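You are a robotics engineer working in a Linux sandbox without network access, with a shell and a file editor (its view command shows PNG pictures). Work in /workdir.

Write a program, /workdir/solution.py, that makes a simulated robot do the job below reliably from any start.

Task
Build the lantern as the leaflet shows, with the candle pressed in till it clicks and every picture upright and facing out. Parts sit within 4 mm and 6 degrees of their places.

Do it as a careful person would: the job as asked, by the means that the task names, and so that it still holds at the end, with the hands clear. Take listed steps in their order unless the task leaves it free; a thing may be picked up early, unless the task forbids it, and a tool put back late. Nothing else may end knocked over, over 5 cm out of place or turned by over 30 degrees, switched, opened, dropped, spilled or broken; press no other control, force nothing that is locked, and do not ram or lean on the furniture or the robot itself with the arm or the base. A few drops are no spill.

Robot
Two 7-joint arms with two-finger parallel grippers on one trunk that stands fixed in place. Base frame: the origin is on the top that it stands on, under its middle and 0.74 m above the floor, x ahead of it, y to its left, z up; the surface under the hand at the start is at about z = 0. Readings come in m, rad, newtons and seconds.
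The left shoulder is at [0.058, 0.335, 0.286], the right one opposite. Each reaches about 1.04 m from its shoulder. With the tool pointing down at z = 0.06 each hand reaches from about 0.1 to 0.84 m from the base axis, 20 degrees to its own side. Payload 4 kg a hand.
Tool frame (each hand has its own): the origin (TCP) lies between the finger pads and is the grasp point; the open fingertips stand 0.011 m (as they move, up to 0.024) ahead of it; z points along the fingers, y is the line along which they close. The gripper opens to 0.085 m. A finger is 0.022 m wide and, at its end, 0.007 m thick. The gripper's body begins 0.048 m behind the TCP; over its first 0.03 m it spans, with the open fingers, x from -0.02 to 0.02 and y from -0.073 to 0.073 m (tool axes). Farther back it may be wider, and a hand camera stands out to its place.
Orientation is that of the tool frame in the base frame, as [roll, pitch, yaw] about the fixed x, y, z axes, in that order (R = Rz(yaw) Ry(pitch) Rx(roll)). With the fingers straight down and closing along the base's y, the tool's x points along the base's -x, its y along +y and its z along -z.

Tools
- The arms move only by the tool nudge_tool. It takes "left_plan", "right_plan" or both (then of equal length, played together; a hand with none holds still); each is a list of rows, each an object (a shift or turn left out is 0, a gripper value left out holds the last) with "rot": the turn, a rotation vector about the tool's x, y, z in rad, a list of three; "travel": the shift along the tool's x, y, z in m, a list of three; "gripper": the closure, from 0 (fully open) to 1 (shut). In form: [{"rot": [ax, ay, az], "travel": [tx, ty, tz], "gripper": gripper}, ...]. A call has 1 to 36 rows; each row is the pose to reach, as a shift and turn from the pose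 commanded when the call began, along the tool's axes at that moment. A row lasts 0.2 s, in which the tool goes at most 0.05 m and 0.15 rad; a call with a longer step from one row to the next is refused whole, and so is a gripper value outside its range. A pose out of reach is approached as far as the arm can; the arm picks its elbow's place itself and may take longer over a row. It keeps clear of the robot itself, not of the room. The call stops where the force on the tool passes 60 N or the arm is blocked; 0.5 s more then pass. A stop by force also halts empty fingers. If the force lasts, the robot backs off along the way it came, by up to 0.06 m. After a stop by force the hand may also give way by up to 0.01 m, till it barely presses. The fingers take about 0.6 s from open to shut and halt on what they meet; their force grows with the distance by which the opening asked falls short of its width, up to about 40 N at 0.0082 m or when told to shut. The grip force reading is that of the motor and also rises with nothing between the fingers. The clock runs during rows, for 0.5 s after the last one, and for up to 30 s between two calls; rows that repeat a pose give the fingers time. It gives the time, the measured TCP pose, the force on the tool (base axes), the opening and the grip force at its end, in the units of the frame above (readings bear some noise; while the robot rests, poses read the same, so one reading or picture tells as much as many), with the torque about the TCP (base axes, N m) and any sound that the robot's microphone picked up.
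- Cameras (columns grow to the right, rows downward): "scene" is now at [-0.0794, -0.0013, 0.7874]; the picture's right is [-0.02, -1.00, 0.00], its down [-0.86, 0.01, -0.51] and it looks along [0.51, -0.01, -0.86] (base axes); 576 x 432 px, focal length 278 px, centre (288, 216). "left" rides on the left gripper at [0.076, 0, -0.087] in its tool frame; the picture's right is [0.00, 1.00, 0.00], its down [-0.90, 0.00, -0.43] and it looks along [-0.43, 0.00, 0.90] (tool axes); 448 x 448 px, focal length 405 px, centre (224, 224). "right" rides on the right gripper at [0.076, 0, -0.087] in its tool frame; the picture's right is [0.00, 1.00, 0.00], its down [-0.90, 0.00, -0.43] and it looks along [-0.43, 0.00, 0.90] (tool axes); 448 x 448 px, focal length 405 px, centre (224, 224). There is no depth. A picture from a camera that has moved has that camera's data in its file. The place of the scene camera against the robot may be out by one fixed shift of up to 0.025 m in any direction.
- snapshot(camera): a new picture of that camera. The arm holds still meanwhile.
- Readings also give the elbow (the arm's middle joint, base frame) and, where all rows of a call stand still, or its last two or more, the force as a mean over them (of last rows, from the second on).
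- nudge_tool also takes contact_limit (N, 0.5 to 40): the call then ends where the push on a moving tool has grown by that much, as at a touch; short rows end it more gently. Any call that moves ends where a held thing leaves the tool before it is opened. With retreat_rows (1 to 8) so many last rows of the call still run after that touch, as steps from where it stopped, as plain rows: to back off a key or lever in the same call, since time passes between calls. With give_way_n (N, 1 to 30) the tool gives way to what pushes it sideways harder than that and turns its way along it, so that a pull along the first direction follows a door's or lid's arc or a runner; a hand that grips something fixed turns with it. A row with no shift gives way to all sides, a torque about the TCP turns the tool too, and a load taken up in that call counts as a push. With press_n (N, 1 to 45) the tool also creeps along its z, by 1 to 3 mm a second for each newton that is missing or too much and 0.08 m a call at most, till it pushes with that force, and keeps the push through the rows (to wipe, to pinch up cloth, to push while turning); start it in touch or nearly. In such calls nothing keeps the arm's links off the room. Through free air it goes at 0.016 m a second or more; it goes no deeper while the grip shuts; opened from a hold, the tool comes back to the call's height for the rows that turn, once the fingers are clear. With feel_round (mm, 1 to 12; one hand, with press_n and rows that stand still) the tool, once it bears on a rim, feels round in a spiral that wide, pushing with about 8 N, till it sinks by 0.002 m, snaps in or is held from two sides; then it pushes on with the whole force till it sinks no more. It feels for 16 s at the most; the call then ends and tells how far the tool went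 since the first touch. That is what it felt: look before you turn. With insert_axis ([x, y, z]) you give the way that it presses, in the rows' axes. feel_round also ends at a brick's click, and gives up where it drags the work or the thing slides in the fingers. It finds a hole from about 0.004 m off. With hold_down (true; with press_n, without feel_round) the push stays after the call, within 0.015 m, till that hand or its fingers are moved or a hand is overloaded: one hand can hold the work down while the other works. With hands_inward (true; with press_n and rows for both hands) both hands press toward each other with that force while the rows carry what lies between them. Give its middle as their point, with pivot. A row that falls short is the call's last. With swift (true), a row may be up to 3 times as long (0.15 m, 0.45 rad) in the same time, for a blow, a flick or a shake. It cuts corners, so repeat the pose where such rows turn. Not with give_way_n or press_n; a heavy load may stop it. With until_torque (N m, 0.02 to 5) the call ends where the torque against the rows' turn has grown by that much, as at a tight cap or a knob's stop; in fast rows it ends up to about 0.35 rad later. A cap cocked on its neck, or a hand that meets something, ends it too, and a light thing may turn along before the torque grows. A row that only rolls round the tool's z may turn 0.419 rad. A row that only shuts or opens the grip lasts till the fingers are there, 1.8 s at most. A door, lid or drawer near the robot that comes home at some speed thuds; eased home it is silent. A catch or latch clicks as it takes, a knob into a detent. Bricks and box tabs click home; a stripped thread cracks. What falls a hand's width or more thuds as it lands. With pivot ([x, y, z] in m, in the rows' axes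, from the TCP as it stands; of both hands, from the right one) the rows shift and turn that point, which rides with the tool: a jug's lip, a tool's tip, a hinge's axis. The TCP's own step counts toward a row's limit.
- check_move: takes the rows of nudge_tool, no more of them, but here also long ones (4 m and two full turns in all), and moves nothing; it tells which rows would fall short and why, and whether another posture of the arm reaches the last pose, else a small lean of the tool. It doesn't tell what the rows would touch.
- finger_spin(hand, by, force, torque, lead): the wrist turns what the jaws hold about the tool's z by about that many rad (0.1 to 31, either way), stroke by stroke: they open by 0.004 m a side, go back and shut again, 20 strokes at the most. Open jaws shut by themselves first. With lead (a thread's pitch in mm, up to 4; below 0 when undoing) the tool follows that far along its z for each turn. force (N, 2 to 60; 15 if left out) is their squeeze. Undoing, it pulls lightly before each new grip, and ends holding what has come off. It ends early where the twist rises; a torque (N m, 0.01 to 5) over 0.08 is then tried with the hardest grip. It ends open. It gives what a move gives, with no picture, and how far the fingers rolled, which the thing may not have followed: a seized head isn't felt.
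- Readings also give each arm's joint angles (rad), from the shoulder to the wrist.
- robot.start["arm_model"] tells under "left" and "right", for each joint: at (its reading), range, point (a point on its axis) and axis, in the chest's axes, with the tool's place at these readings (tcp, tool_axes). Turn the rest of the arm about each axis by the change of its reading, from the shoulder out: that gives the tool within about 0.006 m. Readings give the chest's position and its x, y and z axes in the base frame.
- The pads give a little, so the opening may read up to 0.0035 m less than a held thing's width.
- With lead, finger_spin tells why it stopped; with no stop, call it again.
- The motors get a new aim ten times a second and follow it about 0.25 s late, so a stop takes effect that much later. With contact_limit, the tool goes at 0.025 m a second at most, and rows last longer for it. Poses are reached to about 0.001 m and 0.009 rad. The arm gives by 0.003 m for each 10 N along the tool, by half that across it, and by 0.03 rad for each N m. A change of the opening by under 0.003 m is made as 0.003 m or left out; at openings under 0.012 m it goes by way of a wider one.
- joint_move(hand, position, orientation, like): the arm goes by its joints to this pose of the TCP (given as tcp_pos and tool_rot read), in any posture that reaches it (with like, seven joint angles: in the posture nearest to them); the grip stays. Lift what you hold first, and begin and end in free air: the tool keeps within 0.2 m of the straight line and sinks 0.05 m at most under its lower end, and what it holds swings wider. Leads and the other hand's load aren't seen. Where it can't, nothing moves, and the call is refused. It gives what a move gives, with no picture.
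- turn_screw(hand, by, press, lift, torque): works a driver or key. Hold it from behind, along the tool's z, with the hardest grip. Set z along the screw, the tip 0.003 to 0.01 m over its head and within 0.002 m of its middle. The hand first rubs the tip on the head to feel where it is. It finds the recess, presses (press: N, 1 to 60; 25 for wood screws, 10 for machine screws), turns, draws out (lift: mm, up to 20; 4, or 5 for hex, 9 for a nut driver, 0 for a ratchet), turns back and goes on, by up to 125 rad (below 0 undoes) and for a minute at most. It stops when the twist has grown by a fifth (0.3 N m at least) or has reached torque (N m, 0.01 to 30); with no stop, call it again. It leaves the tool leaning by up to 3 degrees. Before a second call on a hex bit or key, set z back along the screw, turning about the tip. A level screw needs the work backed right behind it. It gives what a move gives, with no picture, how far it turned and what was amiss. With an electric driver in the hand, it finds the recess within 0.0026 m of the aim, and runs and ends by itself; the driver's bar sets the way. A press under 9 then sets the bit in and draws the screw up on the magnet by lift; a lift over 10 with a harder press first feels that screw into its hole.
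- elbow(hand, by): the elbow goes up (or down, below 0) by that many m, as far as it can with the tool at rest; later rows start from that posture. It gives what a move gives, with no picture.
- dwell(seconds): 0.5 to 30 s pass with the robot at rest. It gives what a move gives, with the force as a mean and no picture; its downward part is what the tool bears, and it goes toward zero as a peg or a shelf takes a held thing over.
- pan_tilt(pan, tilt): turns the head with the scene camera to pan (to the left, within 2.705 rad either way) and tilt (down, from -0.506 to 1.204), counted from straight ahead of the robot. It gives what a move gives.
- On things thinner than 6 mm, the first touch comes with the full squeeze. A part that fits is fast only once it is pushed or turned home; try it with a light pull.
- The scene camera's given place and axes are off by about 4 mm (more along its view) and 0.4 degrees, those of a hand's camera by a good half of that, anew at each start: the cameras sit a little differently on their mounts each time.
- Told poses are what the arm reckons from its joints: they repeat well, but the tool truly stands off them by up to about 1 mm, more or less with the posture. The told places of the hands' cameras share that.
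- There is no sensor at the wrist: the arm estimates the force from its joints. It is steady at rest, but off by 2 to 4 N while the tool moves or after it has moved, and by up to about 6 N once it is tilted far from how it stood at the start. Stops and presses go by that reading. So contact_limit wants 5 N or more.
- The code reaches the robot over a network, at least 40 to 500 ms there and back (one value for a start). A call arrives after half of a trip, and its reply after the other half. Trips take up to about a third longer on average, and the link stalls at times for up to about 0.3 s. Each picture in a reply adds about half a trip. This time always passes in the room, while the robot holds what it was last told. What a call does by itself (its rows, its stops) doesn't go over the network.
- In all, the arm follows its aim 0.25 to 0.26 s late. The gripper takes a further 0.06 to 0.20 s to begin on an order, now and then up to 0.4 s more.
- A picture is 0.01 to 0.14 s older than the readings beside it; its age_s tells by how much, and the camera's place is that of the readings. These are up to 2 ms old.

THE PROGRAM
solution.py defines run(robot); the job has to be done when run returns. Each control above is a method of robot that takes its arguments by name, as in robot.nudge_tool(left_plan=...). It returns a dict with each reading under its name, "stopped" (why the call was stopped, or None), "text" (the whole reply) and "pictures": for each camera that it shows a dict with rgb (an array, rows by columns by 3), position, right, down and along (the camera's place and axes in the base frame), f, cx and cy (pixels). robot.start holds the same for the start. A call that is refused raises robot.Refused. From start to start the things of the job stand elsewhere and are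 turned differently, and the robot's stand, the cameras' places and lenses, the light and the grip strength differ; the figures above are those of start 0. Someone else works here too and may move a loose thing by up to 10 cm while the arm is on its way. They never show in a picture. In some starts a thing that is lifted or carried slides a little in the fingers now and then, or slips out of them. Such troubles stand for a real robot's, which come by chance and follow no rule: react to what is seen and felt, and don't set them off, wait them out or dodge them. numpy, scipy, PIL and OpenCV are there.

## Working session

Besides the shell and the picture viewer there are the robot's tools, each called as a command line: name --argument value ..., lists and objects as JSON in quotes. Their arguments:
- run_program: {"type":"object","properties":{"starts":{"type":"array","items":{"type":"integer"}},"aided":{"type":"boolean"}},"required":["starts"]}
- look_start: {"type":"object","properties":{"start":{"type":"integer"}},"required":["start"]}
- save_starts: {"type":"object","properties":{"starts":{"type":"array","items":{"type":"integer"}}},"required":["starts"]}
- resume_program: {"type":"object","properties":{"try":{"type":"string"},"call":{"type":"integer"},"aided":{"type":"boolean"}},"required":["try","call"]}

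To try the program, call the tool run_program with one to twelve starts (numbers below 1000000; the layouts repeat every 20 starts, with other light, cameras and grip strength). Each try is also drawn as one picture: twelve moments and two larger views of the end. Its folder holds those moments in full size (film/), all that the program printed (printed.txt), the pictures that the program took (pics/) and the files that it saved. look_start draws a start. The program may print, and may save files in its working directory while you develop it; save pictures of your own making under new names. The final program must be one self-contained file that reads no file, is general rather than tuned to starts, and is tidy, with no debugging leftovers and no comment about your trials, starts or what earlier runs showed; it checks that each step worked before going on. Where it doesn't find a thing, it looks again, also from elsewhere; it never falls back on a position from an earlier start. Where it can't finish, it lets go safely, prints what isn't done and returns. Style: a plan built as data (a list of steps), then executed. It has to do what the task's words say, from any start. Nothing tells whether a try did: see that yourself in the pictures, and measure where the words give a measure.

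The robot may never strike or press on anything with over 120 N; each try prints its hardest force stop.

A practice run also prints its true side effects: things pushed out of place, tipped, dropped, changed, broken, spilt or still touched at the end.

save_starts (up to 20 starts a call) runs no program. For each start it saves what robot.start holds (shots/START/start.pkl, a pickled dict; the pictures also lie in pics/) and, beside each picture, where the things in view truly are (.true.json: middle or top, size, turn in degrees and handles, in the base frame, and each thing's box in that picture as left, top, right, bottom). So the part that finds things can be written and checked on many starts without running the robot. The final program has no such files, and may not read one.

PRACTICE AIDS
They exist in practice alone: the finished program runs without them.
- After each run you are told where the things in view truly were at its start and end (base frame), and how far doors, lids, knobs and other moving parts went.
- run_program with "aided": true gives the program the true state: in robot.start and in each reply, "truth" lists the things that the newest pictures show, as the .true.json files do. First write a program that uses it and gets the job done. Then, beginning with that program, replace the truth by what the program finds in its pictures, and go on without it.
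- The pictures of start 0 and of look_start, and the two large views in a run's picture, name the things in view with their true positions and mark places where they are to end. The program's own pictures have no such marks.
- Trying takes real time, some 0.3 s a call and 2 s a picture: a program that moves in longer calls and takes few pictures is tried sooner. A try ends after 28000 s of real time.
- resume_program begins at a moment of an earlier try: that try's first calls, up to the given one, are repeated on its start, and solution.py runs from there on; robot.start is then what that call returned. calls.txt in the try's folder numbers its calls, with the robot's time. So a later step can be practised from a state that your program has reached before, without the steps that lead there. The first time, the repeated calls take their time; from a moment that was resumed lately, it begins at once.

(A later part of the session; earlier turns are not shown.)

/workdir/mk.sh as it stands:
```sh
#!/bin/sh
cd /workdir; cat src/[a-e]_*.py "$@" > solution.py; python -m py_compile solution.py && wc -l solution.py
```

```bash
cd /workdir; sed -n 370,740p src/e_job.py; cat dev/tail.py dev/hook.py
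```

```text
            tool = part.pose @ grip.pose
            if lean(tool) < 1.1:
                alike = [norm(apply(T, WRIST) - apply(tool, WRIST)) < (0.08 if a is arm else 0.04)
                         and T[:3, 0] @ tool[:3, 0] > 0 for a, T in part.tries]
                cost = (grip.cost + 4 * lean(tool) + 0.1 * abs(arm.swing(tool)[1])
                        - 5 * arm.side * (tool[1, 3] + 0.05) + 3 * sum(alike))
                for tight in (False, True):
                    options.append((cost + 2 * tight + PASSING_COST, arm, grip, tight, False))
                    if part.oriented and lean(grip.pose) < 1.0:
                        options.append((cost + 2 * tight + 4 * lean(grip.pose), arm, grip, tight, True))
        takes = lru_cache(maxsize=None)(lambda arm, grip, tight: self.can_take(arm, part, grip, tight))
        passes = lru_cache(maxsize=None)(lambda arm, grip: self.meeting(arm, part, step, grip.pose, grip.width))
        for _, arm, grip, tight, direct in sorted(options, key=first):
            if takes(arm, grip, tight):
                seat = self.seating(arm, part, step, grip) if direct else None
                if seat is not None if direct else passes(arm, grip):
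                    return Choice(arm, grip, seat)
        return None

    # ------------------------------------------------------------ handling a part

    def take(self, part, arm, grip):
        """Look at a part from close by, and close the fingers on it."""
        giver = self.other(arm)
        if not giver.held:
            giver.park()
        above = part.pose @ grip.pose @ shift(z=-APPROACH)
        arm.jump(above @ shift(z=-APPROACH))
        arm.set_opening(grip.opening)
        arm.glide(above @ shift(z=-APPROACH))
        arm.glide(above)
        view, spread = arm.look(), [0.0015, 0.0015, 0.0005, 0.005, 0.005, 0.02]
        guesses = [shift(*aside * above[:3, 1]) @ part.pose for aside in (0, 0.003, -0.003)]
        share, pose = max((best_fit(part.shape, guesses, [view], self.scenery(arm, part), spread, reaches)
                           for reaches in ((6, 4, 3, 2), (14, 9, 5, 3, 2))), key=first)
        if share < GOOD_FIT:
            part.lost = not giver.held
            raise Mishap(f"the {part.kind.name} is not where it was")
        part.pose = pose
        tool = part.pose @ grip.pose
        arm.glide(tool @ shift(z=-0.03))
        arm.feel(0.03 * tool[:3, 2], 10)
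        if norm(arm.tool[:3, 3] - tool[:3, 3]) < 0.004:
            arm.set_opening(grip.squeeze)
        if not grip.holds(arm.opening):
            arm.set_opening(grip.opening)
            arm.glide(arm.aim @ shift(z=-APPROACH))
            part.lost = not giver.held
            raise Mishap(f"the fingers missed the {part.kind.name}")
        off = inv(arm.tool) @ tool
        arm.grasp = shift(off[0, 3], 0, off[2, 3]) @ turn(y=rotvec(off)[1]) @ inv(grip.pose)
        arm.held, arm.grip = part, grip
        arm.pickup = arm.aim if part.pose[2, 2] > 0.99 and not giver.held else None

    def measure_grasp(self, arm, view):
        """Measure how the held part sits in the fingers; it may have slid. A panel shows only its edge."""
        part, tool = arm.held, arm.tool
        if part.kind.name == "panel":
            return
        others, results = self.scenery(arm, part), []
        for slide in np.array([0, 3, 6, 9, 12, 16, 20, -3, -6, -10]) * MM:
            guess = Thing(part.shape, shift(z=-slide) @ tool @ arm.grasp)
            spread = [0.0005, 0.0003, 0.002, 0.005, 0.005, 0.01]
            move, share = fit([guess], [view], others, tool, spread, (5, 3, 2))
            results.append((share - abs(slide), move @ guess.pose))
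        share, pose = max(results, key=first)
        if share > 0.3:
            part.pose, arm.grasp = pose, inv(tool) @ pose

    def draw_out(self, arm):
        """Lift the part just taken out of whatever it stands in."""
        axis = arm.held.pose[:3, 2]
        arm.slide(0.028 * (axis if axis[2] > 0.98 else np.array([0, 0, 1])), step=0.01)

    def carry(self, arm, goal):
        """Bring the held part over a tool pose, no higher than it takes to clear everything."""
        part = arm.held
        obstacles = self.obstacles(arm, part) + [self.board]
        for height in np.arange(goal[2, 3], 0.32, 0.01):
            start, end = raised(arm.aim, height), raised(goal, height)
            way = [start, *arm.route(start, end, 0.02)]
            if all(gap([Thing(part.shape, T @ arm.grasp), *hand(T, arm.opening)], obstacles) > 0.018
                   for T in way) and arm.reaches(*way):
                arm.glide(start)
                self.measure_grasp(arm, arm.look())
                return arm.glide(end)
        return arm.jump(goal)

    def pass_over(self, part, step, giver):
        """Hold the part out, and let the other hand look at it and take it by its top."""
        taker = self.other(giver)
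        for _ in range(3):
            taker.park()
            meeting = self.meeting(giver, part, step, inv(giver.grasp), giver.opening)
            if not meeting:
                break
            pose, choice = meeting
            giver.jump(pose @ inv(giver.grasp))
            giver.glide(pose @ inv(giver.grasp))
            self.inspect_offer(giver, pose @ choice.grip.pose)
            if (part.oriented and norm(rotvec(inv(pose) @ part.pose)) < 0.3
                    and self.can_take(taker, part, choice.grip, True)
                    and leaves_room(inv(giver.grasp), giver.opening, choice.grip, 0.5 * MM)):
                self.take(part, taker, choice.grip)
                giver.held = None
                giver.set_opening(giver.opening + 0.012)
                giver.glide(giver.aim @ shift(z=-0.12))
                giver.park()
                return choice
        raise Mishap(f"the hands could not pass the {part.kind.name} over")

    def inspect_offer(self, giver, like):
        """Measure how a held part sits in the fingers, with the other hand's camera pointing like that."""
        part, taker = giver.held, self.other(giver)
        views = taker.look_from(taker.vantages(part.middle, 0.25, 4, self.obstacles(taker) + giver.hand, like))
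        share, seen = polish(part.kind, part.pose, views, giver.hand)
        if share < 0.55:
            for pose in recognise(part.kind, views, giver.hand, grid(part.middle, 0.04, 0.04), False, 1, share):
                share, seen = polish(part.kind, pose, views, giver.hand)
        if share < GOOD_FIT:
            raise Mishap(f"the {part.kind.name} could not be made out in the {giver.name} hand")
        if part.kind.name == "panel" and not (part.oriented and norm(rotvec(inv(seen) @ part.pose)) < 0.5):
            upright = read_picture(seen, views, giver.hand)
            part.oriented = upright is not None
            seen = upright if part.oriented else seen
        part.pose, giver.grasp = seen, inv(giver.tool) @ seen

    def strokes(self, part, others):
        """Ways to get a part into the open with shut fingertips: their pose, their way and whether they press."""
        def room(way):
            gaps = np.array([Thing(part.shape, shift(*s * way) @ part.pose).gap(others) for s in (0.2, 0.4, 0.7, 1)])
            return np.minimum(gaps, 5 * gaps).clip(max=0.03).sum()

        skin = apply(part.pose, part.shape.skin)
        top = skin[skin[:, 2] > skin[:, 2].max() - 0.005].mean(0) - [0, 0, 0.008]
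        flat = part.kind.name == "panel" and abs(part.pose[2, 0]) > 0.85
        ways = sorted((0.05 * turn(z=angle)[:3, 0] for angle in TWELFTHS), key=room, reverse=True)
        for way, press in itertools.product(ways[:6], (flat, not flat)):
            spots = [(part.middle + point) / 2 for point in (part.middle, *skin[::len(skin) // 5])]
            for tilt, spot, angle in itertools.product((0, 0.35), spots if press else [top, *spots], TWELFTHS):
                tool = shift(*spot) @ turn(z=angle) @ DOWN @ turn(y=tilt) @ shift(z=-fingertip(0))
                back = shift(z=0.002) if press else shift(*-0.1 * way)
                while gap(hand(tool, 0) + hand(shift(z=0.02) @ tool, 0), [part]) < (0 if press else 0.003):
                    tool = back @ tool
                yield tool, way, press

    def dislodge(self, part):
        """Push or drag a part that no hand can get at into the open, each time in another way."""
        arms = sorted(self.arms, key=lambda a: -a.side * (part.middle[1] + 0.05))
        strokes = self.strokes(part, self.obstacles(arms[0], part))
        for tool, way, press, arm in ((*stroke, arm) for stroke in strokes for arm in arms):
            poses = [shift(z=0.04) @ tool, tool, shift(*way / 2) @ tool, shift(*way) @ tool]
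            if (not any(press == pressed and norm(way - went) < 0.03 for went, pressed in part.strokes[-3:])
                    and all(self.is_clear(arm, part, T, 0, 2 * MM) for T in poses)
                    and arm.reaches(*poses, raised(tool, TRAVEL))):
                part.strokes += ((way, press),)
                self.other(arm).park()
                arm.jump(tool)
                arm.set_opening(0.0)
                arm.glide(poses[0])
                if arm.feel([0, 0, -0.04 - 0.015 * press], 6) == press:
                    arm.slide([0, 0, -0.001 * press])
                    arm.feel(way, 9)
                return arm.rise()

    def fetch(self, part, step):
        """Get a part into a hand, in a grip from which it can be set in."""
        if not part.oriented and abs(part.pose[2, 0]) < 0.9:
            self.note(part, part.pose, self.look_round(part.middle, 0.28, 4))
        choice = self.choose(part, step)
        if not choice:
            part.lost = True
            self.dislodge(part)
            raise Mishap(f"no hand could get at the {part.kind.name}")
        part.tries += ((choice.arm, part.pose @ choice.grip.pose),)
        self.take(part, choice.arm, choice.grip)
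        self.draw_out(choice.arm)
        return self.pass_over(part, step, choice.arm) if choice.seat is None else choice

    def take_aim(self, arm):
        """Measure the held part and the base in one picture."""
        view = arm.look()
        self.measure_grasp(arm, view)
        return self.follow_base([view], arm.held)

    def set_in(self, part, arm, seat):
        """Carry the held part to its seat and push it in."""
        kind, self.link.clicked = part.kind, False

        def hovering():
            return self.base.pose @ shift(z=kind.lead + HOVER) @ seat @ inv(arm.grasp)

        def height():
            return (part.pose - self.base.pose @ seat)[2, 3]

        self.carry(arm, hovering())
        if not self.take_aim(arm):
            arm.park()
            self.find_lantern(self.other(arm))
            self.carry(arm, hovering())
            self.take_aim(arm)
        for offset in TRIAL_OFFSETS:
            arm.glide(hovering(), step=0.02)
            self.take_aim(arm)
            arm.glide(shift(*np.multiply(offset, MM), -0.004) @ hovering())
            arm.feel([0, 0, -height() - kind.depth], kind.push)
            if height() > 0.002:
                self.measure_grasp(arm, arm.look())
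            if height() < 0.45 * kind.lead or (kind.name == "candle" and self.link.clicked):
                return
            arm.slide([0, 0, kind.lead + HOVER - height()], step=0.01)
        raise Mishap(f"the {kind.name} would not go in")

    def let_go(self, arm):
        """Open the fingers and lift them clear."""
        arm.held = None
        arm.set_opening(arm.opening + 0.014)
        arm.slide([0, 0, 0.03], step=0.01)
        arm.slide([0, 0, 0.07])

    def height_over_seat(self, part, seat, views):
        """How high the pictures show a part over its seat, or None if they don't show it there."""
        self.follow_base(views, part)
        frame, results = self.base.pose @ seat, []
        play = 0.002 if part.kind.name == "roof" else 0.0004
        for height in np.arange(0, min(part.kind.lead + 0.002, 0.04), 0.003):
            guess = Thing(part.shape, shift(z=height) @ frame)
            move, share = fit([guess], views, self.things(part), guess.pose, [play, play, 0.002, 0.01, 0.01, 0.02])
            results.append((share - min(15 * height, 0.1), move @ guess.pose))
        share, pose = max(results, key=first)
        off = inv(frame) @ pose
        return off[2, 3] if share > GOOD_FIT and norm(off[:2, 3]) < 0.003 and norm(rotvec(off)) < 0.05 else None

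    def is_framed(self, part, seat, views):
        """Whether a panel shows its picture upright to the outside, between posts that stand straight."""
        pose = self.base.pose @ seat
        seen, others = read_picture(pose, views, self.things(part)), self.things(part) + [Thing(PANEL, pose)]
        for post in [t for t in self.built if t.shape is POST and norm((t.pose - pose)[:2, 3]) < 0.05]:
            move, share = fit([post], views, [t for t in others if t is not post], post.pose,
                              [0.0005] * 3 + [0.03] * 3, (10, 7, 5, 3, 2))
            if share < 0.5 or norm(rotvec(move)[:2]) > 0.045:
                return False
        return seen is not None and np.allclose(seen, pose)

    def press(self, part, seat):
        """Press a part home with the fingertips."""
        opening = 0.016 if part.kind.name == "candle" else 0.0
        crown = self.base.pose @ seat @ shift(z=part.kind.crown + fingertip(opening))
        for arm, angle in itertools.product(self.arms, QUARTERS):
            tool = crown @ turn(z=angle) @ DOWN
            if arm.reaches(tool, raised(tool, TRAVEL)) and self.is_clear(arm, part, tool, opening, 2 * MM):
                self.other(arm).park()
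                arm.jump(tool)
                arm.set_opening(opening)
                arm.glide(shift(z=0.05) @ tool)
                arm.feel([0, 0, -0.065], part.kind.push + 8)
                return arm.rise()

    def sits(self, part, seat, views):
        """Whether the pictures show a part home in its seat; the candle must have clicked."""
        height = self.height_over_seat(part, seat, views)
        return (height is not None and height < 0.002
                and (part.kind.name != "candle" or self.link.clicked)
                and (part.kind.name != "panel" or self.is_framed(part, seat, views)))

    def secure(self, part, seat):
        """Look at a seat from all round and, if the part stands high in it, press it home. Tells whether it sits."""
        middle = apply(self.base.pose @ seat, part.shape.middle)
        views = self.look_round(middle, 0.3, 4)
        if self.sits(part, seat, views):
            return True
        height = self.height_over_seat(part, seat, views)
        if height is None or (height < 0.002 and part.kind.name != "candle"):
            return False
        self.press(part, seat)
        return self.sits(part, seat, self.look_round(middle, 0.3, 4))

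    def put_down(self, arm):
        """Return the held part to where it stood, or else lay it on a free part of the board."""
        part, others = arm.held, self.obstacles(arm, arm.held)
        tool = turn(z=heading(arm.aim)) @ DOWN
        height = BOARD_TOP - apply(tool @ arm.grasp, part.shape.skin)[:, 2].min()
        places = [shift(x, y, height) @ tool for x, y, _ in self.spots(self.board.middle, 0.4)[::37]]
        places.sort(key=lambda T: -Thing(part.shape, T @ arm.grasp).gap(others))
        for place in [arm.pickup] * (arm.pickup is not None) + places:
            if arm.reaches(place, raised(place, TRAVEL)):
                arm.jump(place)
                arm.glide(shift(z=0.1) @ place)
                arm.feel([0, 0, -0.1], 8)
                part.lost = True
                return self.let_go(arm)

    def clear_hands(self):
        """Put down whatever is held, and lift both hands."""
        for arm in sorted(self.arms, key=lambda a: a.held is not None):
            try:
                if arm.held:
                    self.other(arm).park()
                    self.put_down(arm)
                arm.rise()
            except Mishap as mishap:
                print(f"While clearing the hands, {mishap}.")

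    # ------------------------------------------------------------ the steps

    def place(self, part, step):
        """One go at a step. Tells whether the part sits."""
        if any(arm.held for arm in self.arms):
            raise Mishap("a hand is not free")
        if part.lost and part.tries and norm((part.pose - self.base.pose @ step.seat)[:2, 3]) < 0.02:
            if self.secure(part, step.seat):
                return True
        if part.lost:
            self.find_again(part)
        choice = self.fetch(part, step)
        arm = choice.arm
        self.set_in(part, arm, choice.seat)
        self.let_go(arm)
        aside = shift(*0.07 * (self.base.pose @ step.seat)[:3, 0] * (part.kind.name == "panel")) @ arm.aim
        if arm.reaches(aside):
            arm.glide(aside)
        part.lost = True
        return self.sits(part, choice.seat, [arm.look()]) or self.secure(part, choice.seat)

    def perform(self, step):
        part = min((p for p in self.loose if p.kind.name == step.kind),
                   key=lambda p: (p.lost, norm(p.middle - self.base.middle)))
        if self.persist(step.name, lambda: self.place(part, step)):
            self.loose.remove(part)
            self.built.append(Thing(part.shape, self.base.pose @ step.seat, part.colour))

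    def persist(self, name, action):
        """Repeat an action till it works, clearing up after each mishap."""
        for _ in range(ATTEMPTS):
            try:
                if action():
                    return True
                print(f"{name}: it does not sit as it should.")
            except Mishap as mishap:
                print(f"{name}: {mishap}.")
            self.clear_hands()
        raise Stuck(f"{name} failed {ATTEMPTS} times")


def run(robot):
    builder, undone = Builder(robot), list(PLAN)
    try:
        builder.persist("survey", builder.survey)
        while undone:
            builder.perform(undone[0])
            undone.pop(0)
    except Stuck as reason:
        print(f"Stopped: {reason}. Not done: {', '.join(step.name for step in undone)}.")
        builder.clear_hands()
    else:
        print("The lantern is built.")
    for arm in builder.arms:
        try:
            if not arm.held:
                arm.park()
        except Mishap as mishap:
            print(f"While parking, {mishap}.")


# ======== dev only ========
import builtins, pickle, time, traceback, sys
from PIL import Image
np.set_printoptions(precision=4, suppress=True, linewidth=200)
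_S = dict(n=0, t0=time.time(), truth=[], link=None)
def log(*a):
    with open('log.txt', 'a') as f: builtins.print(f"{_S['link'].readings['time_s'] if _S['link'] else 0:6.1f}", *a, file=f)
def print(*a):
    log('PRINT', *a); builtins.print(*a)
def mm(v): return np.round(np.array(v) * 1000, 1)
def desc(T): return f"{mm(T[:3, 3])} r{np.round(rotvec(T), 3)}"
_call = Link.call
def call(self, control, *a, **k):
    _S['link'] = self
    try: r = _call(self, control, *a, **k)
    except Mishap as m:
        log('    REFUSED', str(m)[:250], k.get('position', '')); raise
    _S['reply'] = r
    short = [l for l in r['text'].splitlines() if 'short' in l or 'reach' in l]
    if short: log('    SHORT', short[0][:250])
    heard = [l for l in r['text'].splitlines() if l.startswith('heard')]
    if r['stopped'] or heard: log('   ', control, str(r['stopped'])[:110], heard)
    return r
Link.call = call
_look = Arm.look
def look(self):
    v = _look(self); _S['n'] += 1; r = dict(_S['reply'])
    v.name = f"{_S['n']:03d}"; v.truth = r.get('truth', [])
    r.update(tool=self.tool, opening=self.opening, mount=self.mount, why=sys._getframe(1).f_code.co_name)
    b = _S.get('b')
    if b: r['things'] = [(next((k for k, x in KINDS.items() if x.shape is t.shape), 'fix'), t.pose) for t in b.things()]
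    pickle.dump(r, open(f'v_{v.name}.pkl', 'wb')); _S['view'] = v
    return v
Arm.look = look
def tr(name, near):
    c = [o for o in getattr(_S.get('view'), 'truth', []) if name in o['name']]
    if not c: return ''
    o = min(c, key=lambda o: norm(np.array(o['centre']) - near))
    return f"| true-est {mm(np.array(o['centre']) - near)} tilt {o['tilt']} yaw {o['yaw']}"
_fit = fit
def fit(things, views, others, frame, spread, reaches=(5, 3, 2, 2)):
    move, share = _fit(things, views, others, frame, spread, reaches)
    _S.setdefault('shares', []).append(round(share, 2)); _S.setdefault('tilts', []).append(round(float(norm(rotvec(move)[:2])), 3))
    return move, share
def wrapm(name, after):
    f = getattr(Builder, name)
    def g(self, *a, **k):
        _S['b'] = self; _S['shares'] = []
        pre = dict(base=self.base.pose.copy() if self.base else None, grasp=a[0].grasp if a and isinstance(a[0], Arm) else None, t=time.time())
        r = f(self, *a, **k)
        after(self, r, pre, *a)
        return r
    setattr(Builder, name, g)
vn = lambda: getattr(_S.get('view'), 'name', '')
wrapm('calibrate', lambda b, r, p, arm: log('calib', arm.name, desc(arm.mount), 'base', desc(b.base.pose), tr('base', b.base.middle)))
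wrapm('survey', lambda b, r, p: [log('board', desc(b.board.pose))] + [log('part', x.kind.name, desc(x.pose), 'lost' * x.lost, 'unread' * (not x.oriented)) for x in b.loose])
wrapm('follow_base', lambda b, r, p, *a: log('   base', vn(), _S['shares'], mm(b.base.pose[:2, 3] - p['base'][:2, 3]), round(rotvec(b.base.pose)[2], 4), tr('base', b.base.middle)))
wrapm('measure_grasp', lambda b, r, p, arm, v: log('   grasp', vn(), max(_S['shares'], default=0), 'foot', mm(arm.grasp[:3, 3]), 'd', mm((arm.grasp - p['grasp'])[:3, 3]), mm(rotvec(arm.grasp @ inv(p['grasp']))), tr(arm.held.kind.name, arm.held.middle)))
wrapm('take', lambda b, r, p, part, arm, grip: log('take', part.kind.name, arm.name, vn(), max(_S['shares']), 'head', round(heading(arm.tool), 2), 'lean', round(lean(arm.tool), 2), 'glean', round(lean(grip.pose), 2), 'w', arm.opening, b.link.readings[arm.name + '_grasp_force'], desc(part.pose), tr(part.kind.name, part.middle)))
wrapm('set_in', lambda b, r, p, part, arm, seat: log('set', part.kind.name, 'head', round(heading(arm.tool), 2), 'off', mm((part.pose - b.base.pose @ seat)[:3, 3]), 'F', b.link.readings[arm.name + '_wrist_force']))
wrapm('height_over_seat', lambda b, r, p, part, *a: log('seat', part.kind.name, vn(), _S['shares'][1:4], None if r is None else mm(r), tr(part.kind.name, part.middle)))
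wrapm('find_again', lambda b, r, p, part: log('found', part.kind.name, vn(), max(_S['shares']), desc(part.pose), 'up', np.round(part.pose[:3, 2], 2), 'x', np.round(part.pose[:3, 0], 2), part.oriented, tr(part.kind.name, part.middle), round(time.time() - p['t'])))
_ltm = motif_score
def motif_score(*a):
    r = _ltm(*a); _S.setdefault('motif', []).append(round(float(r), 2)); return r
_rp = read_picture
def read_picture(pose, views, others):
    _S['motif'] = []; r = _rp(pose, views, others)
    log('   motif', np.array(_S['motif']).reshape(4, -1).max(1, initial=0)); return r
wrapm('is_framed', lambda b, r, p, *a: log('   framed', r, _S['shares'], _S['tilts'][-2:]))
wrapm('press', lambda b, r, p, part, *a: log('PRESSED', part.kind.name))
wrapm('put_down', lambda b, r, p, *a: log('PUT DOWN'))
wrapm('dislodge', lambda b, r, p, *a: log('DISLODGED', [mm(x.tool[:3, 3]) for x in b.arms]))
wrapm('choose', lambda b, r, p, part, step: r and (r.grip.cost or r.seat is None) and log('choose', r.arm.name, 'pass' * (r.seat is None), 'cost', round(r.grip.cost, 2), desc(r.grip.pose), 'w', r.grip.width, round(time.time() - p['t'])))
_polish = polish
def polish(kind, pose, views, others):
    s, P = _polish(kind, pose, views, others); log('   polish', vn(), len(views), round(s, 2), desc(inv(pose) @ P)); return s, P
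wrapm('find_lantern', lambda b, r, p, *a: log('LANTERN FOUND', desc(b.base.pose)))
_run = run
def run(robot):
    try: _run(robot)
    except Exception:
        log(traceback.format_exc()[-(60 if 'TimeoutError' in traceback.format_exc() else 1500):]); builtins.print(traceback.format_exc()[-90:])
    log('real', round(time.time() - _S['t0']))

# ======== dev only: forced drops ========
_rng = None
_carry = Builder.carry
def carry(self, arm, goal):
    global _rng
    if _rng is None: _rng = np.random.default_rng(int(self.link.robot.start['pictures']['scene']['rgb'].sum()) + SEED)
    part = arm.held; name = part.kind.name
    if sys._getframe(1).f_code.co_name == 'set_in' and not getattr(part, 'dropped', False) and _rng.random() < DROPS.get(name, 0):
        part.dropped = True; _S['drop'] = _rng.uniform(0.0, 1.05)
    return _carry(self, arm, goal)
Builder.carry = carry
_glide = Arm.glide
def glide(self, goal, step=0.03):
    if _S.get('drop') is not None and self.held and norm((goal - self.aim)[:2, 3]) > 0.02:
        poses = self.route(self.aim, goal, step); k = int(_S['drop'] * len(poses)); _S['drop'] = None
        poses = (poses + [poses[-1]] * 4)[:k + 2]
        rows = [{"travel": m[:3, 3].tolist(), "rot": rotvec(m).tolist()} for m in (inv(self.aim) @ T for T in poses)]
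        rows[k]['gripper'] = float(1 - min((self.opening + 0.007) / 0.085, 1))
        self.link.call('nudge_tool', **{self.name + '_plan': rows[:36]}); self.aim = self.tool
        self.link.call('dwell', seconds=0.5)
        self.set_opening(0.0)
        log('DROP', self.held.kind.name, 'row', k, 'at', mm(self.tool[:3, 3]), self.opening)
        self.check_hold()
    return _glide(self, goal, step)
Arm.glide = glide
ATTEMPTS = 6
_perform = Builder.perform
def perform(self, step):
    if PLAN.index(step) >= STEPS: raise Stuck('test ends')
    log('STEP', step.name); _S['tstep'] = time.time()
    _perform(self, step)
Builder.perform = perform
_call2 = Link.call
def call2(self, control, *a, **k):
    if time.time() - _S.get('tstep', _S['t0']) > 1100: raise TimeoutError('step too long')
    return _call2(self, control, *a, **k)
Link.call = call2
```

```bash
cd /workdir; ./mk.sh
```

```text
1515 solution.py
```

run_program --starts '[33,34,35,36,37,38]'

```text
start 33: the program ran to its end; ended at 616 s after 311 calls; force stops 0; side effects: none; picture: runs/023_start33/film.png
truly, at the start (base frame, m): grooved post middle [0.225, 0.225, 0.062], turned -90.0 degrees; grooved post middle [0.225, 0.3, 0.062], turned -90.0 degrees; grooved post middle [0.345, 0.225, 0.062], turned -90.0 degrees; grooved post middle [0.345, 0.3, 0.062], turned -90.0 degrees; picture panel middle [0.216, -0.2, 0.052], turned -90.0 degrees; picture panel middle [0.216, -0.325, 0.052], turned -90.0 degrees; picture panel middle [0.346, -0.2, 0.052], turned -90.0 degrees; picture panel middle [0.346, -0.325, 0.052], turned -90.0 degrees; lantern roof middle [0.365, 0.12, 0.042], turned -90.0 degrees; electric candle middle [0.21, 0.1, 0.035], turned -90.0 degrees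; lantern leaflet middle [0.575, -0.04, 0.133], turned -90.0 degrees; lantern base middle [0.285, -0.04, 0.025], turned -90.0 degrees; lantern kit board middle [0.295, -0.04, 0.013], turned -90.0 degrees
truly, at the end (base frame, m): grooved post middle [0.243, -0.082, 0.07], turned -89.0 degrees; grooved post middle [0.243, 0.002, 0.07], turned 180.0 degrees; picture panel middle [0.243, -0.041, 0.078], turned -90.0 degrees; lantern roof middle [0.286, -0.04, 0.15], turned 179.0 degrees; lantern leaflet middle [0.575, -0.04, 0.133], turned -90.0 degrees; lantern base middle [0.285, -0.04, 0.025], turned -90.0 degrees; lantern kit board middle [0.295, -0.04, 0.013], turned -90.0 degrees
right panel: the panel slipped out of the right hand.
The lantern is built.

start 34: the program ran to its end; ended at 682 s after 306 calls; force stops 0; side effects: none; picture: runs/023_start34/film.png
truly, at the start (base frame, m): grooved post middle [0.275, 0.175, 0.062], turned -90.0 degrees; grooved post middle [0.275, 0.25, 0.062], turned -90.0 degrees; grooved post middle [0.395, 0.175, 0.062], turned -90.0 degrees; grooved post middle [0.395, 0.25, 0.062], turned -90.0 degrees; picture panel middle [0.267, -0.25, 0.052], turned -90.0 degrees; picture panel middle [0.267, -0.375, 0.052], turned -90.0 degrees; picture panel middle [0.397, -0.25, 0.052], turned -90.0 degrees; picture panel middle [0.397, -0.375, 0.052], turned -90.0 degrees; lantern roof middle [0.415, 0.07, 0.042], turned -90.0 degrees; electric candle middle [0.26, 0.05, 0.035], turned -90.0 degrees; lantern leaflet middle [0.625, -0.09, 0.133], turned -90.0 degrees; lantern base middle [0.335, -0.09, 0.025], turned -90.0 degrees; lantern kit board middle [0.345, -0.09, 0.013], turned -90.0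 degrees
truly, at the end (base frame, m): grooved post middle [0.293, -0.132, 0.07], turned -90.0 degrees; grooved post middle [0.293, -0.048, 0.07], turned 180.0 degrees; picture panel middle [0.293, -0.09, 0.078], turned -90.0 degrees; lantern roof middle [0.336, -0.09, 0.15], turned 179.0 degrees; lantern base middle [0.335, -0.09, 0.025], turned -90.0 degrees
The lantern is built.

start 35: the program ran to its end; ended at 1091 s after 428 calls; force stops 0; side effects: none; picture: runs/023_start35/film.png
truly, at the start (base frame, m): grooved post middle [0.225, 0.225, 0.062], turned -90.0 degrees; grooved post middle [0.225, 0.3, 0.062], turned -90.0 degrees; grooved post middle [0.345, 0.225, 0.062], turned -90.0 degrees; grooved post middle [0.345, 0.3, 0.062], turned -90.0 degrees; picture panel middle [0.216, -0.2, 0.052], turned -90.0 degrees; picture panel middle [0.217, -0.325, 0.052], turned -90.0 degrees; picture panel middle [0.346, -0.2, 0.052], turned -90.0 degrees; picture panel middle [0.347, -0.325, 0.052], turned -90.0 degrees; lantern roof middle [0.365, 0.12, 0.042], turned -90.0 degrees; electric candle middle [0.21, 0.1, 0.035], turned -90.0 degrees; lantern leaflet middle [0.575, -0.04, 0.133], turned -90.0 degrees; lantern base middle [0.285, -0.04, 0.025], turned -90.0 degrees; lantern kit board middle [0.295, -0.04, 0.013], turned -90.0 degrees
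truly, at the end (base frame, m): grooved post middle [0.243, 0.002, 0.07], turned -180.0 degrees; grooved post middle [0.243, -0.082, 0.07], turned -90.0 degrees; picture panel middle [0.243, -0.04, 0.078], turned -90.0 degrees; lantern roof middle [0.286, -0.04, 0.15], turned 179.0 degrees; lantern leaflet middle [0.575, -0.04, 0.133], turned -90.0 degrees; lantern base middle [0.285, -0.04, 0.025], turned -90.0 degrees; lantern kit board middle [0.295, -0.04, 0.013], turned -90.0 degrees
front panel: the hands could not pass the panel over.
front panel: the hands could not pass the panel over.
The lantern is built.

start 36: the program ran to its end; ended at 676 s after 294 calls; force stops 0; side effects: none; picture: runs/023_start36/film.png
truly, at the start (base frame, m): grooved post middle [0.225, 0.225, 0.062], turned -90.0 degrees; grooved post middle [0.225, 0.3, 0.062], turned -90.0 degrees; grooved post middle [0.345, 0.225, 0.062], turned -90.0 degrees; grooved post middle [0.345, 0.3, 0.062], turned -90.0 degrees; picture panel middle [0.216, -0.2, 0.052], turned -90.0 degrees; picture panel middle [0.217, -0.325, 0.052], turned -90.0 degrees; picture panel middle [0.346, -0.2, 0.052], turned -90.0 degrees; picture panel middle [0.347, -0.325, 0.052], turned -90.0 degrees; lantern roof middle [0.365, 0.12, 0.042], turned -90.0 degrees; electric candle middle [0.21, 0.1, 0.035], turned -90.0 degrees; lantern leaflet middle [0.575, -0.04, 0.133], turned -90.0 degrees; lantern base middle [0.285, -0.04, 0.025], turned -90.0 degrees; lantern kit board middle [0.295, -0.04, 0.013], turned -90.0 degrees
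truly, at the end (base frame, m): grooved post middle [0.243, -0.082, 0.07], turned -90.0 degrees; grooved post middle [0.243, 0.002, 0.07], turned 180.0 degrees; picture panel middle [0.243, -0.041, 0.078], turned -90.0 degrees; lantern roof middle [0.286, -0.04, 0.15], turned 180.0 degrees; lantern leaflet middle [0.575, -0.04, 0.133], turned -90.0 degrees; lantern base middle [0.285, -0.04, 0.025], turned -90.0 degrees; lantern kit board middle [0.295, -0.04, 0.013], turned -90.0 degrees
The lantern is built.

start 37: the program ran to its end; ended at 895 s after 401 calls; force stops 0; side effects: none; picture: runs/023_start37/film.png
truly, at the start (base frame, m): grooved post middle [0.225, 0.225, 0.062], turned -90.0 degrees; grooved post middle [0.225, 0.3, 0.062], turned -90.0 degrees; grooved post middle [0.345, 0.225, 0.062], turned -90.0 degrees; grooved post middle [0.345, 0.3, 0.062], turned -90.0 degrees; picture panel middle [0.216, -0.2, 0.052], turned -90.0 degrees; picture panel middle [0.217, -0.325, 0.052], turned -90.0 degrees; picture panel middle [0.346, -0.2, 0.052], turned -90.0 degrees; picture panel middle [0.347, -0.325, 0.052], turned -90.0 degrees; lantern roof middle [0.365, 0.12, 0.042], turned -90.0 degrees; electric candle middle [0.21, 0.1, 0.035], turned -90.0 degrees; lantern leaflet middle [0.575, -0.04, 0.133], turned -90.0 degrees; lantern base middle [0.285, -0.04, 0.025], turned -90.0 degrees; lantern kit board middle [0.295, -0.04, 0.013], turned -90.0 degrees
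truly, at the end (base frame, m): grooved post middle [0.244, 0.002, 0.07], turned -179.0 degrees; grooved post middle [0.244, -0.082, 0.07], turned -91.0 degrees; picture panel middle [0.244, -0.04, 0.078], turned -89.0 degrees; lantern roof middle [0.287, -0.039, 0.15], turned 180.0 degrees; lantern leaflet middle [0.575, -0.04, 0.133], turned -90.0 degrees; lantern base middle [0.286, -0.04, 0.025], turned -90.0 degrees; lantern kit board middle [0.295, -0.04, 0.013], turned -90.0 degrees
back panel: it does not sit as it should.
front panel: it does not sit as it should.
The lantern is built.

start 38: the program ran to its end; ended at 1258 s after 465 calls; force stops 0; side effects: none; picture: runs/023_start38/film.png
truly, at the start (base frame, m): grooved post middle [0.225, 0.225, 0.062], turned -90.0 degrees; grooved post middle [0.225, 0.3, 0.062], turned -90.0 degrees; grooved post middle [0.345, 0.225, 0.062], turned -90.0 degrees; grooved post middle [0.345, 0.3, 0.062], turned -90.0 degrees; picture panel middle [0.216, -0.2, 0.052], turned -90.0 degrees; picture panel middle [0.217, -0.325, 0.052], turned -90.0 degrees; picture panel middle [0.346, -0.2, 0.052], turned -90.0 degrees; picture panel middle [0.347, -0.325, 0.052], turned -90.0 degrees; lantern roof middle [0.365, 0.12, 0.042], turned -90.0 degrees; electric candle middle [0.21, 0.1, 0.035], turned -90.0 degrees; lantern leaflet middle [0.575, -0.04, 0.133], turned -90.0 degrees; lantern base middle [0.285, -0.04, 0.025], turned -90.0 degrees; lantern kit board middle [0.295, -0.04, 0.013], turned -90.0 degrees
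truly, at the end (base frame, m): grooved post middle [0.243, -0.082, 0.07], turned -90.0 degrees; grooved post middle [0.243, 0.002, 0.07], turned -179.0 degrees; picture panel middle [0.243, -0.04, 0.078], turned -90.0 degrees; lantern roof middle [0.285, -0.039, 0.15], turned 179.0 degrees; lantern leaflet middle [0.575, -0.04, 0.133], turned -90.0 degrees; lantern base middle [0.285, -0.04, 0.025], turned -90.0 degrees; lantern kit board middle [0.295, -0.04, 0.013], turned -90.0 degrees
front panel: the hands could not pass the panel over.
front panel: the hands could not pass the panel over.
The lantern is built.
```

```bash
cd /workdir; cp solution.py tmp/solution_023.py; ls runs/023_start35 runs/023_start35/film; ls runs/023_start35/pics | wc -l; head -5 runs/023_start35/calls.txt; cat runs/023_start35/printed.txt
```

```text
runs/023_start35:
calls.txt
film
film.png
pics
printed.txt
solution.py

runs/023_start35/film:
00_0s.png
01_25s.png
02_74s.png
03_110s.png
04_204s.png
05_252s.png
06_354s.png
07_443s.png
08_628s.png
09_781s.png
10_1030s.png
11_1091s.png
226
1 3.7 s joint_move
2 8.2 s joint_move
3 9.5 s pan_tilt
4 9.8 s snapshot
5 18.4 s joint_move
front panel: the hands could not pass the panel over.
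front panel: the hands could not pass the panel over.
The lantern is built.
```

View /workdir/runs/023_start35/film.png

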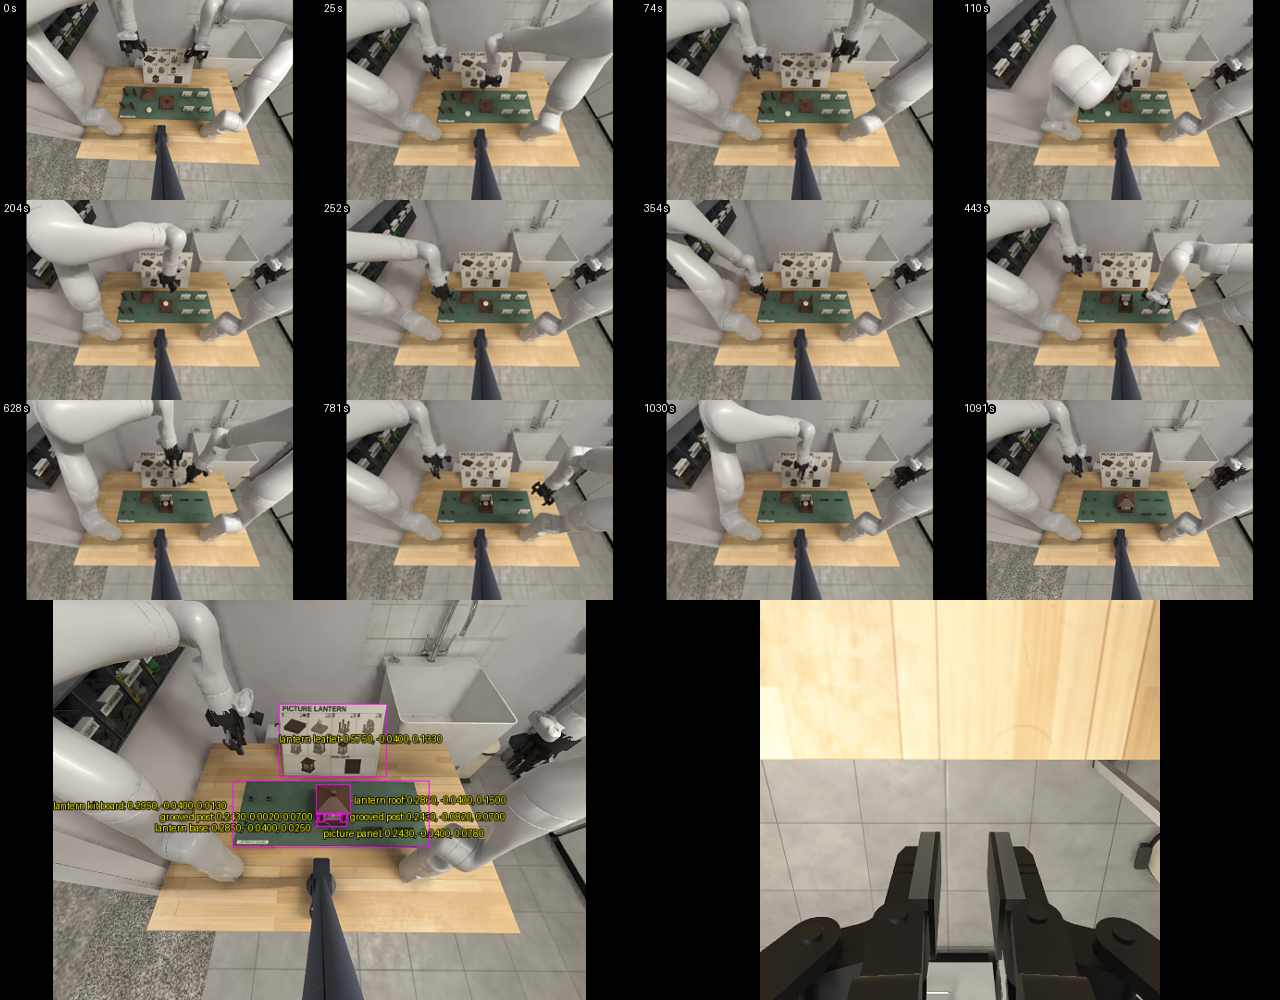

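```bash
cd /workdir; ls runs/023_start35/pics | head -8; ls runs/023_start35/pics | grep png | tr '\n' ' ' | cut -c1-2500; echo; awk '$2>500 && $2<700' runs/023_start35/calls.txt | tr '\n' ';'; cat runs/023_start35/pics/$(ls runs/023_start35/pics | grep json | tail -1)
```

```text
000_left.json
000_left.png
000_right.json
000_right.png
000_scene.json
000_scene.png
005_scene.json
005_scene.png
000_left.png 000_right.png 000_scene.png 005_scene.png 009_right.png 013_right.png 019_right.png 022_right.png 024_right.png 027_right.png 032_right.png 035_right.png 037_right.png 043_left.png 046_left.png 048_left.png 051_left.png 056_left.png 058_left.png 061_left.png 067_left.png 074_left.png 076_left.png 078_left.png 086_left.png 093_left.png 100_left.png 103_left.png 105_left.png 113_left.png 120_left.png 127_left.png 130_left.png 132_left.png 140_left.png 147_left.png 154_left.png 156_left.png 158_left.png 166_left.png 172_left.png 179_left.png 181_left.png 183_left.png 191_left.png 198_right.png 205_right.png 208_right.png 210_right.png 214_right.png 219_right.png 225_right.png 227_right.png 229_right.png 231_right.png 238_right.png 244_right.png 246_right.png 248_right.png 252_right.png 257_right.png 263_right.png 270_right.png 272_right.png 274_right.png 277_right.png 282_right.png 288_right.png 290_right.png 292_right.png 294_right.png 301_right.png 313_left.png 315_left.png 317_left.png 325_left.png 327_left.png 329_left.png 336_left.png 339_left.png 341_left.png 355_right.png 357_right.png 359_right.png 362_right.png 364_right.png 367_right.png 371_right.png 373_right.png 375_right.png 378_right.png 384_right.png 395_left.png 397_left.png 399_left.png 401_left.png 415_left.png 417_left.png 419_left.png 423_left.png 425_left.png 427_left.png 433_left.png 440_left.png 442_left.png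 444_left.png 447_left.png 452_left.png 458_left.png 464_left.png 466_left.png 468_left.png 476_left.png 

223 502.0 s nudge_tool;224 510.2 s joint_move;225 511.8 s nudge_tool;226 513.3 s nudge_tool;227 514.5 s nudge_tool;228 514.8 s snapshot;229 516.4 s nudge_tool;230 518.9 s nudge_tool;231 520.3 s nudge_tool;232 521.7 s nudge_tool;233 523.7 s nudge_tool;234 524.0 s snapshot;235 527.6 s nudge_tool;236 527.9 s snapshot;237 529.5 s nudge_tool;238 529.8 s snapshot;239 531.4 s nudge_tool;240 536.7 s nudge_tool;241 537.0 s snapshot;242 538.4 s nudge_tool;243 540.0 s nudge_tool;244 541.5 s nudge_tool;245 542.9 s nudge_tool;246 543.2 s snapshot;247 547.3 s nudge_tool;248 551.7 s joint_move;249 553.4 s nudge_tool;250 554.6 s nudge_tool;251 555.0 s snapshot;252 557.8 s nudge_tool;253 558.1 s snapshot;254 561.0 s nudge_tool;255 561.3 s snapshot;256 564.2 s nudge_tool;257 564.5 s snapshot;258 595.9 s nudge_tool;259 599.4 s joint_move;260 601.0 s nudge_tool;261 602.6 s nudge_tool;262 603.8 s nudge_tool;263 604.1 s snapshot;264 605.6 s nudge_tool;265 608.1 s nudge_tool;266 609.5 s nudge_tool;267 610.9 s nudge_tool;268 613.6 s nudge_tool;269 617.9 s joint_move;270 619.5 s nudge_tool;271 628.4 s joint_move;272 630.5 s nudge_tool;273 631.6 s nudge_tool;274 631.9 s snapshot;275 634.1 s nudge_tool;276 634.4 s snapshot;277 636.4 s nudge_tool;278 636.8 s snapshot;279 651.4 s joint_move;280 653.3 s nudge_tool;281 654.7 s joint_move;282 656.3 s nudge_tool;283 665.1 s joint_move;284 666.2 s nudge_tool;285 666.5 s snapshot;286 668.6 s nudge_tool;287 668.9 s snapshot;288 670.9 s nudge_tool;289 671.2 s snapshot;290 685.2 s joint_move;291 687.0 s nudge_tool;292 688.0 s joint_move;293 689.6 s nudge_tool;294 698.3 s joint_move;295 699.3 s nudge_tool;296 699.8 s snapshot;{"position": [0.2842, -0.1164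, 0.3685], "right": [-0.9999, 0.0104, -0.0041], "down": [0.0077, 0.9017, 0.4325], "along": [0.0081, 0.4325, -0.9016], "f": 405.4, "cx": 224.0, "cy": 224.0, "age_s": 0.04}
```

```bash
cd /workdir; cat dev/show2.py; cat dev/plan.py; cat dev/situ.py; cat tmp/t3.py; cat dev/ed.py; cat dev/lg.sh
```

```text
import sys
exec(open('/workdir/dev/lib.py').read())
S = int(os.environ.get('S', 400)); over = int(os.environ.get('O', 0)); cols = int(os.environ.get('C', 4))
ims = []
for a in sys.argv[1:]:
    if 'start' in a: d = '/workdir/runs/' + a; continue
    v = load(d, a.zfill(3))
    things = [Thing(KINDS[k].shape, T) for k, T in v.reply.get('things', []) if k in KINDS] if over else []
    ims.append(draw(v, things, None, S, d[-10:] + ' ' + a + ' ' + v.cam + ' ' + v.reply['why']))
sheet(ims, cols)
import glob, pickle, time
for f in sorted(glob.glob('/workdir/src/[a-e]_*.py')): exec(compile(open(f).read(), f, 'exec'))
from types import SimpleNamespace as NS
np.set_printoptions(precision=3, suppress=True, linewidth=200)
def builder(s, bx, by):
    b = Builder(NS(start=pickle.load(open(f'/workdir/shots/{s}/start.pkl', 'rb'))))
    b.board = Thing(BOARD, shift(bx, by)); b.base = Thing(BASE, shift(bx - 0.01, by, 0.008), 'brown')
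    def add(name, x, y, T=np.eye(4)):
        k = KINDS[name]; p = shift(bx + x * MM, by + y * MM, 0.008)
        b.loose.append(Part(k.shape, p @ T, k.colour, k))
        if k.holder: b.fixtures.append(Thing(k.holder, p))
    add('roof', 70, 160); add('candle', -85, 140)
    for x in (-70, 50):
        for y in (265, 340): add('post', x, y)
    for x in (-80, 50):
        for y in (-160, -285): add('panel', x, y, turn(z=PI) @ turn(y=-0.035))
    return b
if __name__ == '__main__':
  for s, bx, by in ((0, .345, -.04), (1, .345, .01), (3, .345, -.14), (6, .345, -.09), (5, .295, -.04)):
    b = builder(s, bx, by); t = time.time(); out = []
    for step in PLAN:
        part = min((p for p in b.loose if p.kind.name == step.kind), key=lambda p: (p.lost, norm(p.middle - b.base.middle)))
        c = b.choose(part, step)
        out.append(f"{step.kind[:3]}({part.pose[0,3]:.2f},{part.pose[1,3]:.2f}) " + (f"{c.arm.name[0]} {lean(part.pose @ c.grip.pose):.2f} {heading(part.pose @ c.grip.pose):.1f}>{heading(b.base.pose @ c.seat @ c.grip.pose):.1f}" if c and c.seat is not None else 'PASS' if c else 'NONE'))
        b.loose.remove(part); b.built.append(Thing(part.shape, b.base.pose @ step.seat, part.colour))
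    print(bx, by, round(time.time() - t), ' | '.join(out))
import re, sys
exec(open('/workdir/dev/plan.py').read().split("if __name__")[0])
def situation(run, n):
    d = f'/workdir/runs/{run}'; L = open(d + '/log.txt').read()
    r = pickle.load(open(f'{d}/v_{n}.pkl', 'rb'))
    s = int(run.split('start')[1]) % 20
    b = Builder(NS(start=pickle.load(open(f'/workdir/shots/{s}/start.pkl', 'rb'))))
    m = re.findall(r'board \[(.*?)\] r\[(.*?)\]', L)[-1]
    P = lambda a, c: shift(*np.array(a.split(), float) * MM) @ turn(*np.array(c.split(), float))
    b.board = Thing(BOARD, P(*m)); b.P = P
    for k, T in r['things']:
        if k == 'base': b.base = Thing(BASE, T, 'brown')
        elif k != 'fix':
            K = KINDS[k]
            if norm((T - b.base.pose)[:2, 3]) < 0.07 and T[2, 2] > 0.999: b.built.append(Thing(K.shape, T, K.colour))
            else: b.loose.append(Part(K.shape, T, K.colour, K))
    ref = builder(s, *b.board.pose[:2, 3]); b.fixtures = ref.fixtures
    return b, L
def show(c, part):
    if not c: return 'NONE'
    T = part.pose @ c.grip.pose
    return f"{c.arm.name} {'PASS' if c.seat is None else 'direct'} lean {lean(T):.2f} head {heading(T):.1f} glean {lean(c.grip.pose):.2f} w {c.grip.width} cost {c.grip.cost:.2f} at {np.round(c.grip.pose[:3,3]*1000)}"
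if __name__ == '__main__':
  for run in sys.argv[1:]:
    L = open(f'/workdir/runs/{run}/log.txt').read(); last = None
    for kind, n, a, c, ori in re.findall(r'found (\w+) (\d+) \S+ \[(.*?)\] r\[(.*?)\] up .*? (True|False)', L):
        b, _ = situation(run, n); K = KINDS[kind]
        part = Part(K.shape, b.P(a, c), K.colour, K, oriented=ori == 'True')
        if last is not None and norm(last - part.middle) < 0.008: continue
        last = part.middle
        b.loose.append(part)
        step = next((s for s in PLAN if s.kind == kind and not any(norm((t.pose - b.base.pose @ s.seat)[:3, 3]) < 0.005 for t in b.built)))
        t = time.time(); ch = b.choose(part, step)
        print(run, n, kind, np.round(part.middle * 1000), 'up', np.round(part.pose[:3, 2], 2), ori, step.name, '->', show(ch, part), round(time.time() - t, 1), flush=True)
import re
exec(open('/workdir/dev/refind.py').read().split("if __name__ == '__main__':\n    refind")[0])
def get(run, n):
    b, L = situation(run, n)
    kind, a, c, ori = re.findall(r'found (\w+) ' + n + r' \S+ \[(.*?)\] r\[(.*?)\] up .*? (True|False)', L)[0]
    K = KINDS[kind]; part = Part(K.shape, b.P(a, c), K.colour, K, oriented=ori == 'True'); b.loose.append(part)
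    step = next((s for s in PLAN if s.kind == kind and not any(norm((t.pose - b.base.pose @ s.seat)[:3, 3]) < 0.005 for t in b.built)))
    return b, part, step
if __name__ == '__main__':
    b, part, step = get('019_start31', '110'); l, r = b.arms[1], b.arms[0]
    k = 0
    for g in part.kind.grips:
        T = part.pose @ g.pose
        if lean(T) < 1.1 and b.can_take(l, part, g, True):
            k += 1
            if k < 6: print(g.width, round(lean(T), 2), round(heading(T), 1), b.meeting(l, part, step, g.pose, g.width) is not None)
    print(k)
    tops = sorted((g for g in part.kind.grips if lean(g.pose) < 0.45), key=lambda g: g.cost + 3 * lean(g.pose))
    print([(b.seating(r, part, step, g) is not None, round(lean(g.pose), 2), round(heading(g.pose), 1)) for g in tops[:14]])
    for run, n in (('019_start27', '067'), ('016_start3', '064'), ('016_start2', '039'), ('016_start1', '185')):
        b, part, step = get(run, n); t = time.time(); print(run, np.round(part.middle * 1000))
        for i in range(3):
            arms = sorted(b.arms, key=lambda a: -a.side * (part.middle[1] + 0.05))
            for tool, way, press, arm in ((*s, a) for s in b.strokes(part, b.obstacles(arms[0], part)) for a in arms):
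                poses = [shift(z=0.04) @ tool, tool, shift(*way / 2) @ tool, shift(*way) @ tool]
                if (not any(press == pressed and norm(way - went) < 0.03 for went, pressed in part.strokes[-3:])
                    and all(b.is_clear(arm, part, T, 0, 2 * MM) for T in poses) and arm.reaches(*poses, raised(tool, TRAVEL))):
                    part.strokes += ((way, press),)
                    print('  ', arm.name, np.round(apply(tool, np.array([0, 0, fingertip(0)])) * 1000), round(lean(tool), 2), np.round(way * 1000), press, round(time.time() - t)); break
            else: print('   none', round(time.time() - t))
A, M, V, R, J, T = 'src/a_geom.py', 'src/b_models.py', 'src/c_vision.py', 'src/d_arm.py', 'src/e_job.py', 'dev/tail.py'
def sub(f, a, b):
    s = open(f).read(); assert s.count(a) == 1, (s.count(a), a); open(f, 'w').write(s.replace(a, b))
def swap(f, start, end, new):
    """replace from start (inclusive) up to end (exclusive)"""
    s = open(f).read(); assert s.count(start) == 1, (s.count(start), start); i = s.index(start); j = s.index(end, i + 1) if end else len(s)
    open(f, 'w').write(s[:i] + new + s[j:])
#!/bin/sh
# filtered log
grep -v "grasp\|  base\|part \|calib\|motif\|force on the tool\|seat \|set \|take .*glean 0.0 \|STEP\|framed True\|board\|heard: snap" /workdir/runs/$1*/log.txt | sed 's/the commanded pose is now the measured one//; s/true-est/t-e/; s/  */ /g' | cut -c1-${2:-190}
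```

```bash
cd /workdir; cat > dev/pics.py <<'EOF'
import sys, os
from PIL import Image, ImageDraw
S = int(os.environ.get('S', 320)); C = int(os.environ.get('C', 4)); ims = []
for a in sys.argv[1:]:
    if 'start' in a: d = f'/workdir/runs/{a}/pics/'; continue
    f = next(x for x in os.listdir(d) if x.startswith(a + '_') and x.endswith('png'))
    im = Image.open(d + f).convert('RGB').resize((S, S)); ImageDraw.Draw(im).text((4, 4), d[-13:-6] + ' ' + f, fill=(255, 0, 255)); ims.append(im)
W = Image.new('RGB', (C * S, -(-len(ims) // C) * S))
for i, im in enumerate(ims): W.paste(im, (i % C * S, i // C * S))
W.save('/workdir/tmp/z.png')
EOF
python dev/pics.py 023_start35 032 035 037 288 290 292 294 301 313 315 317 355
```

```text
(no output)
```

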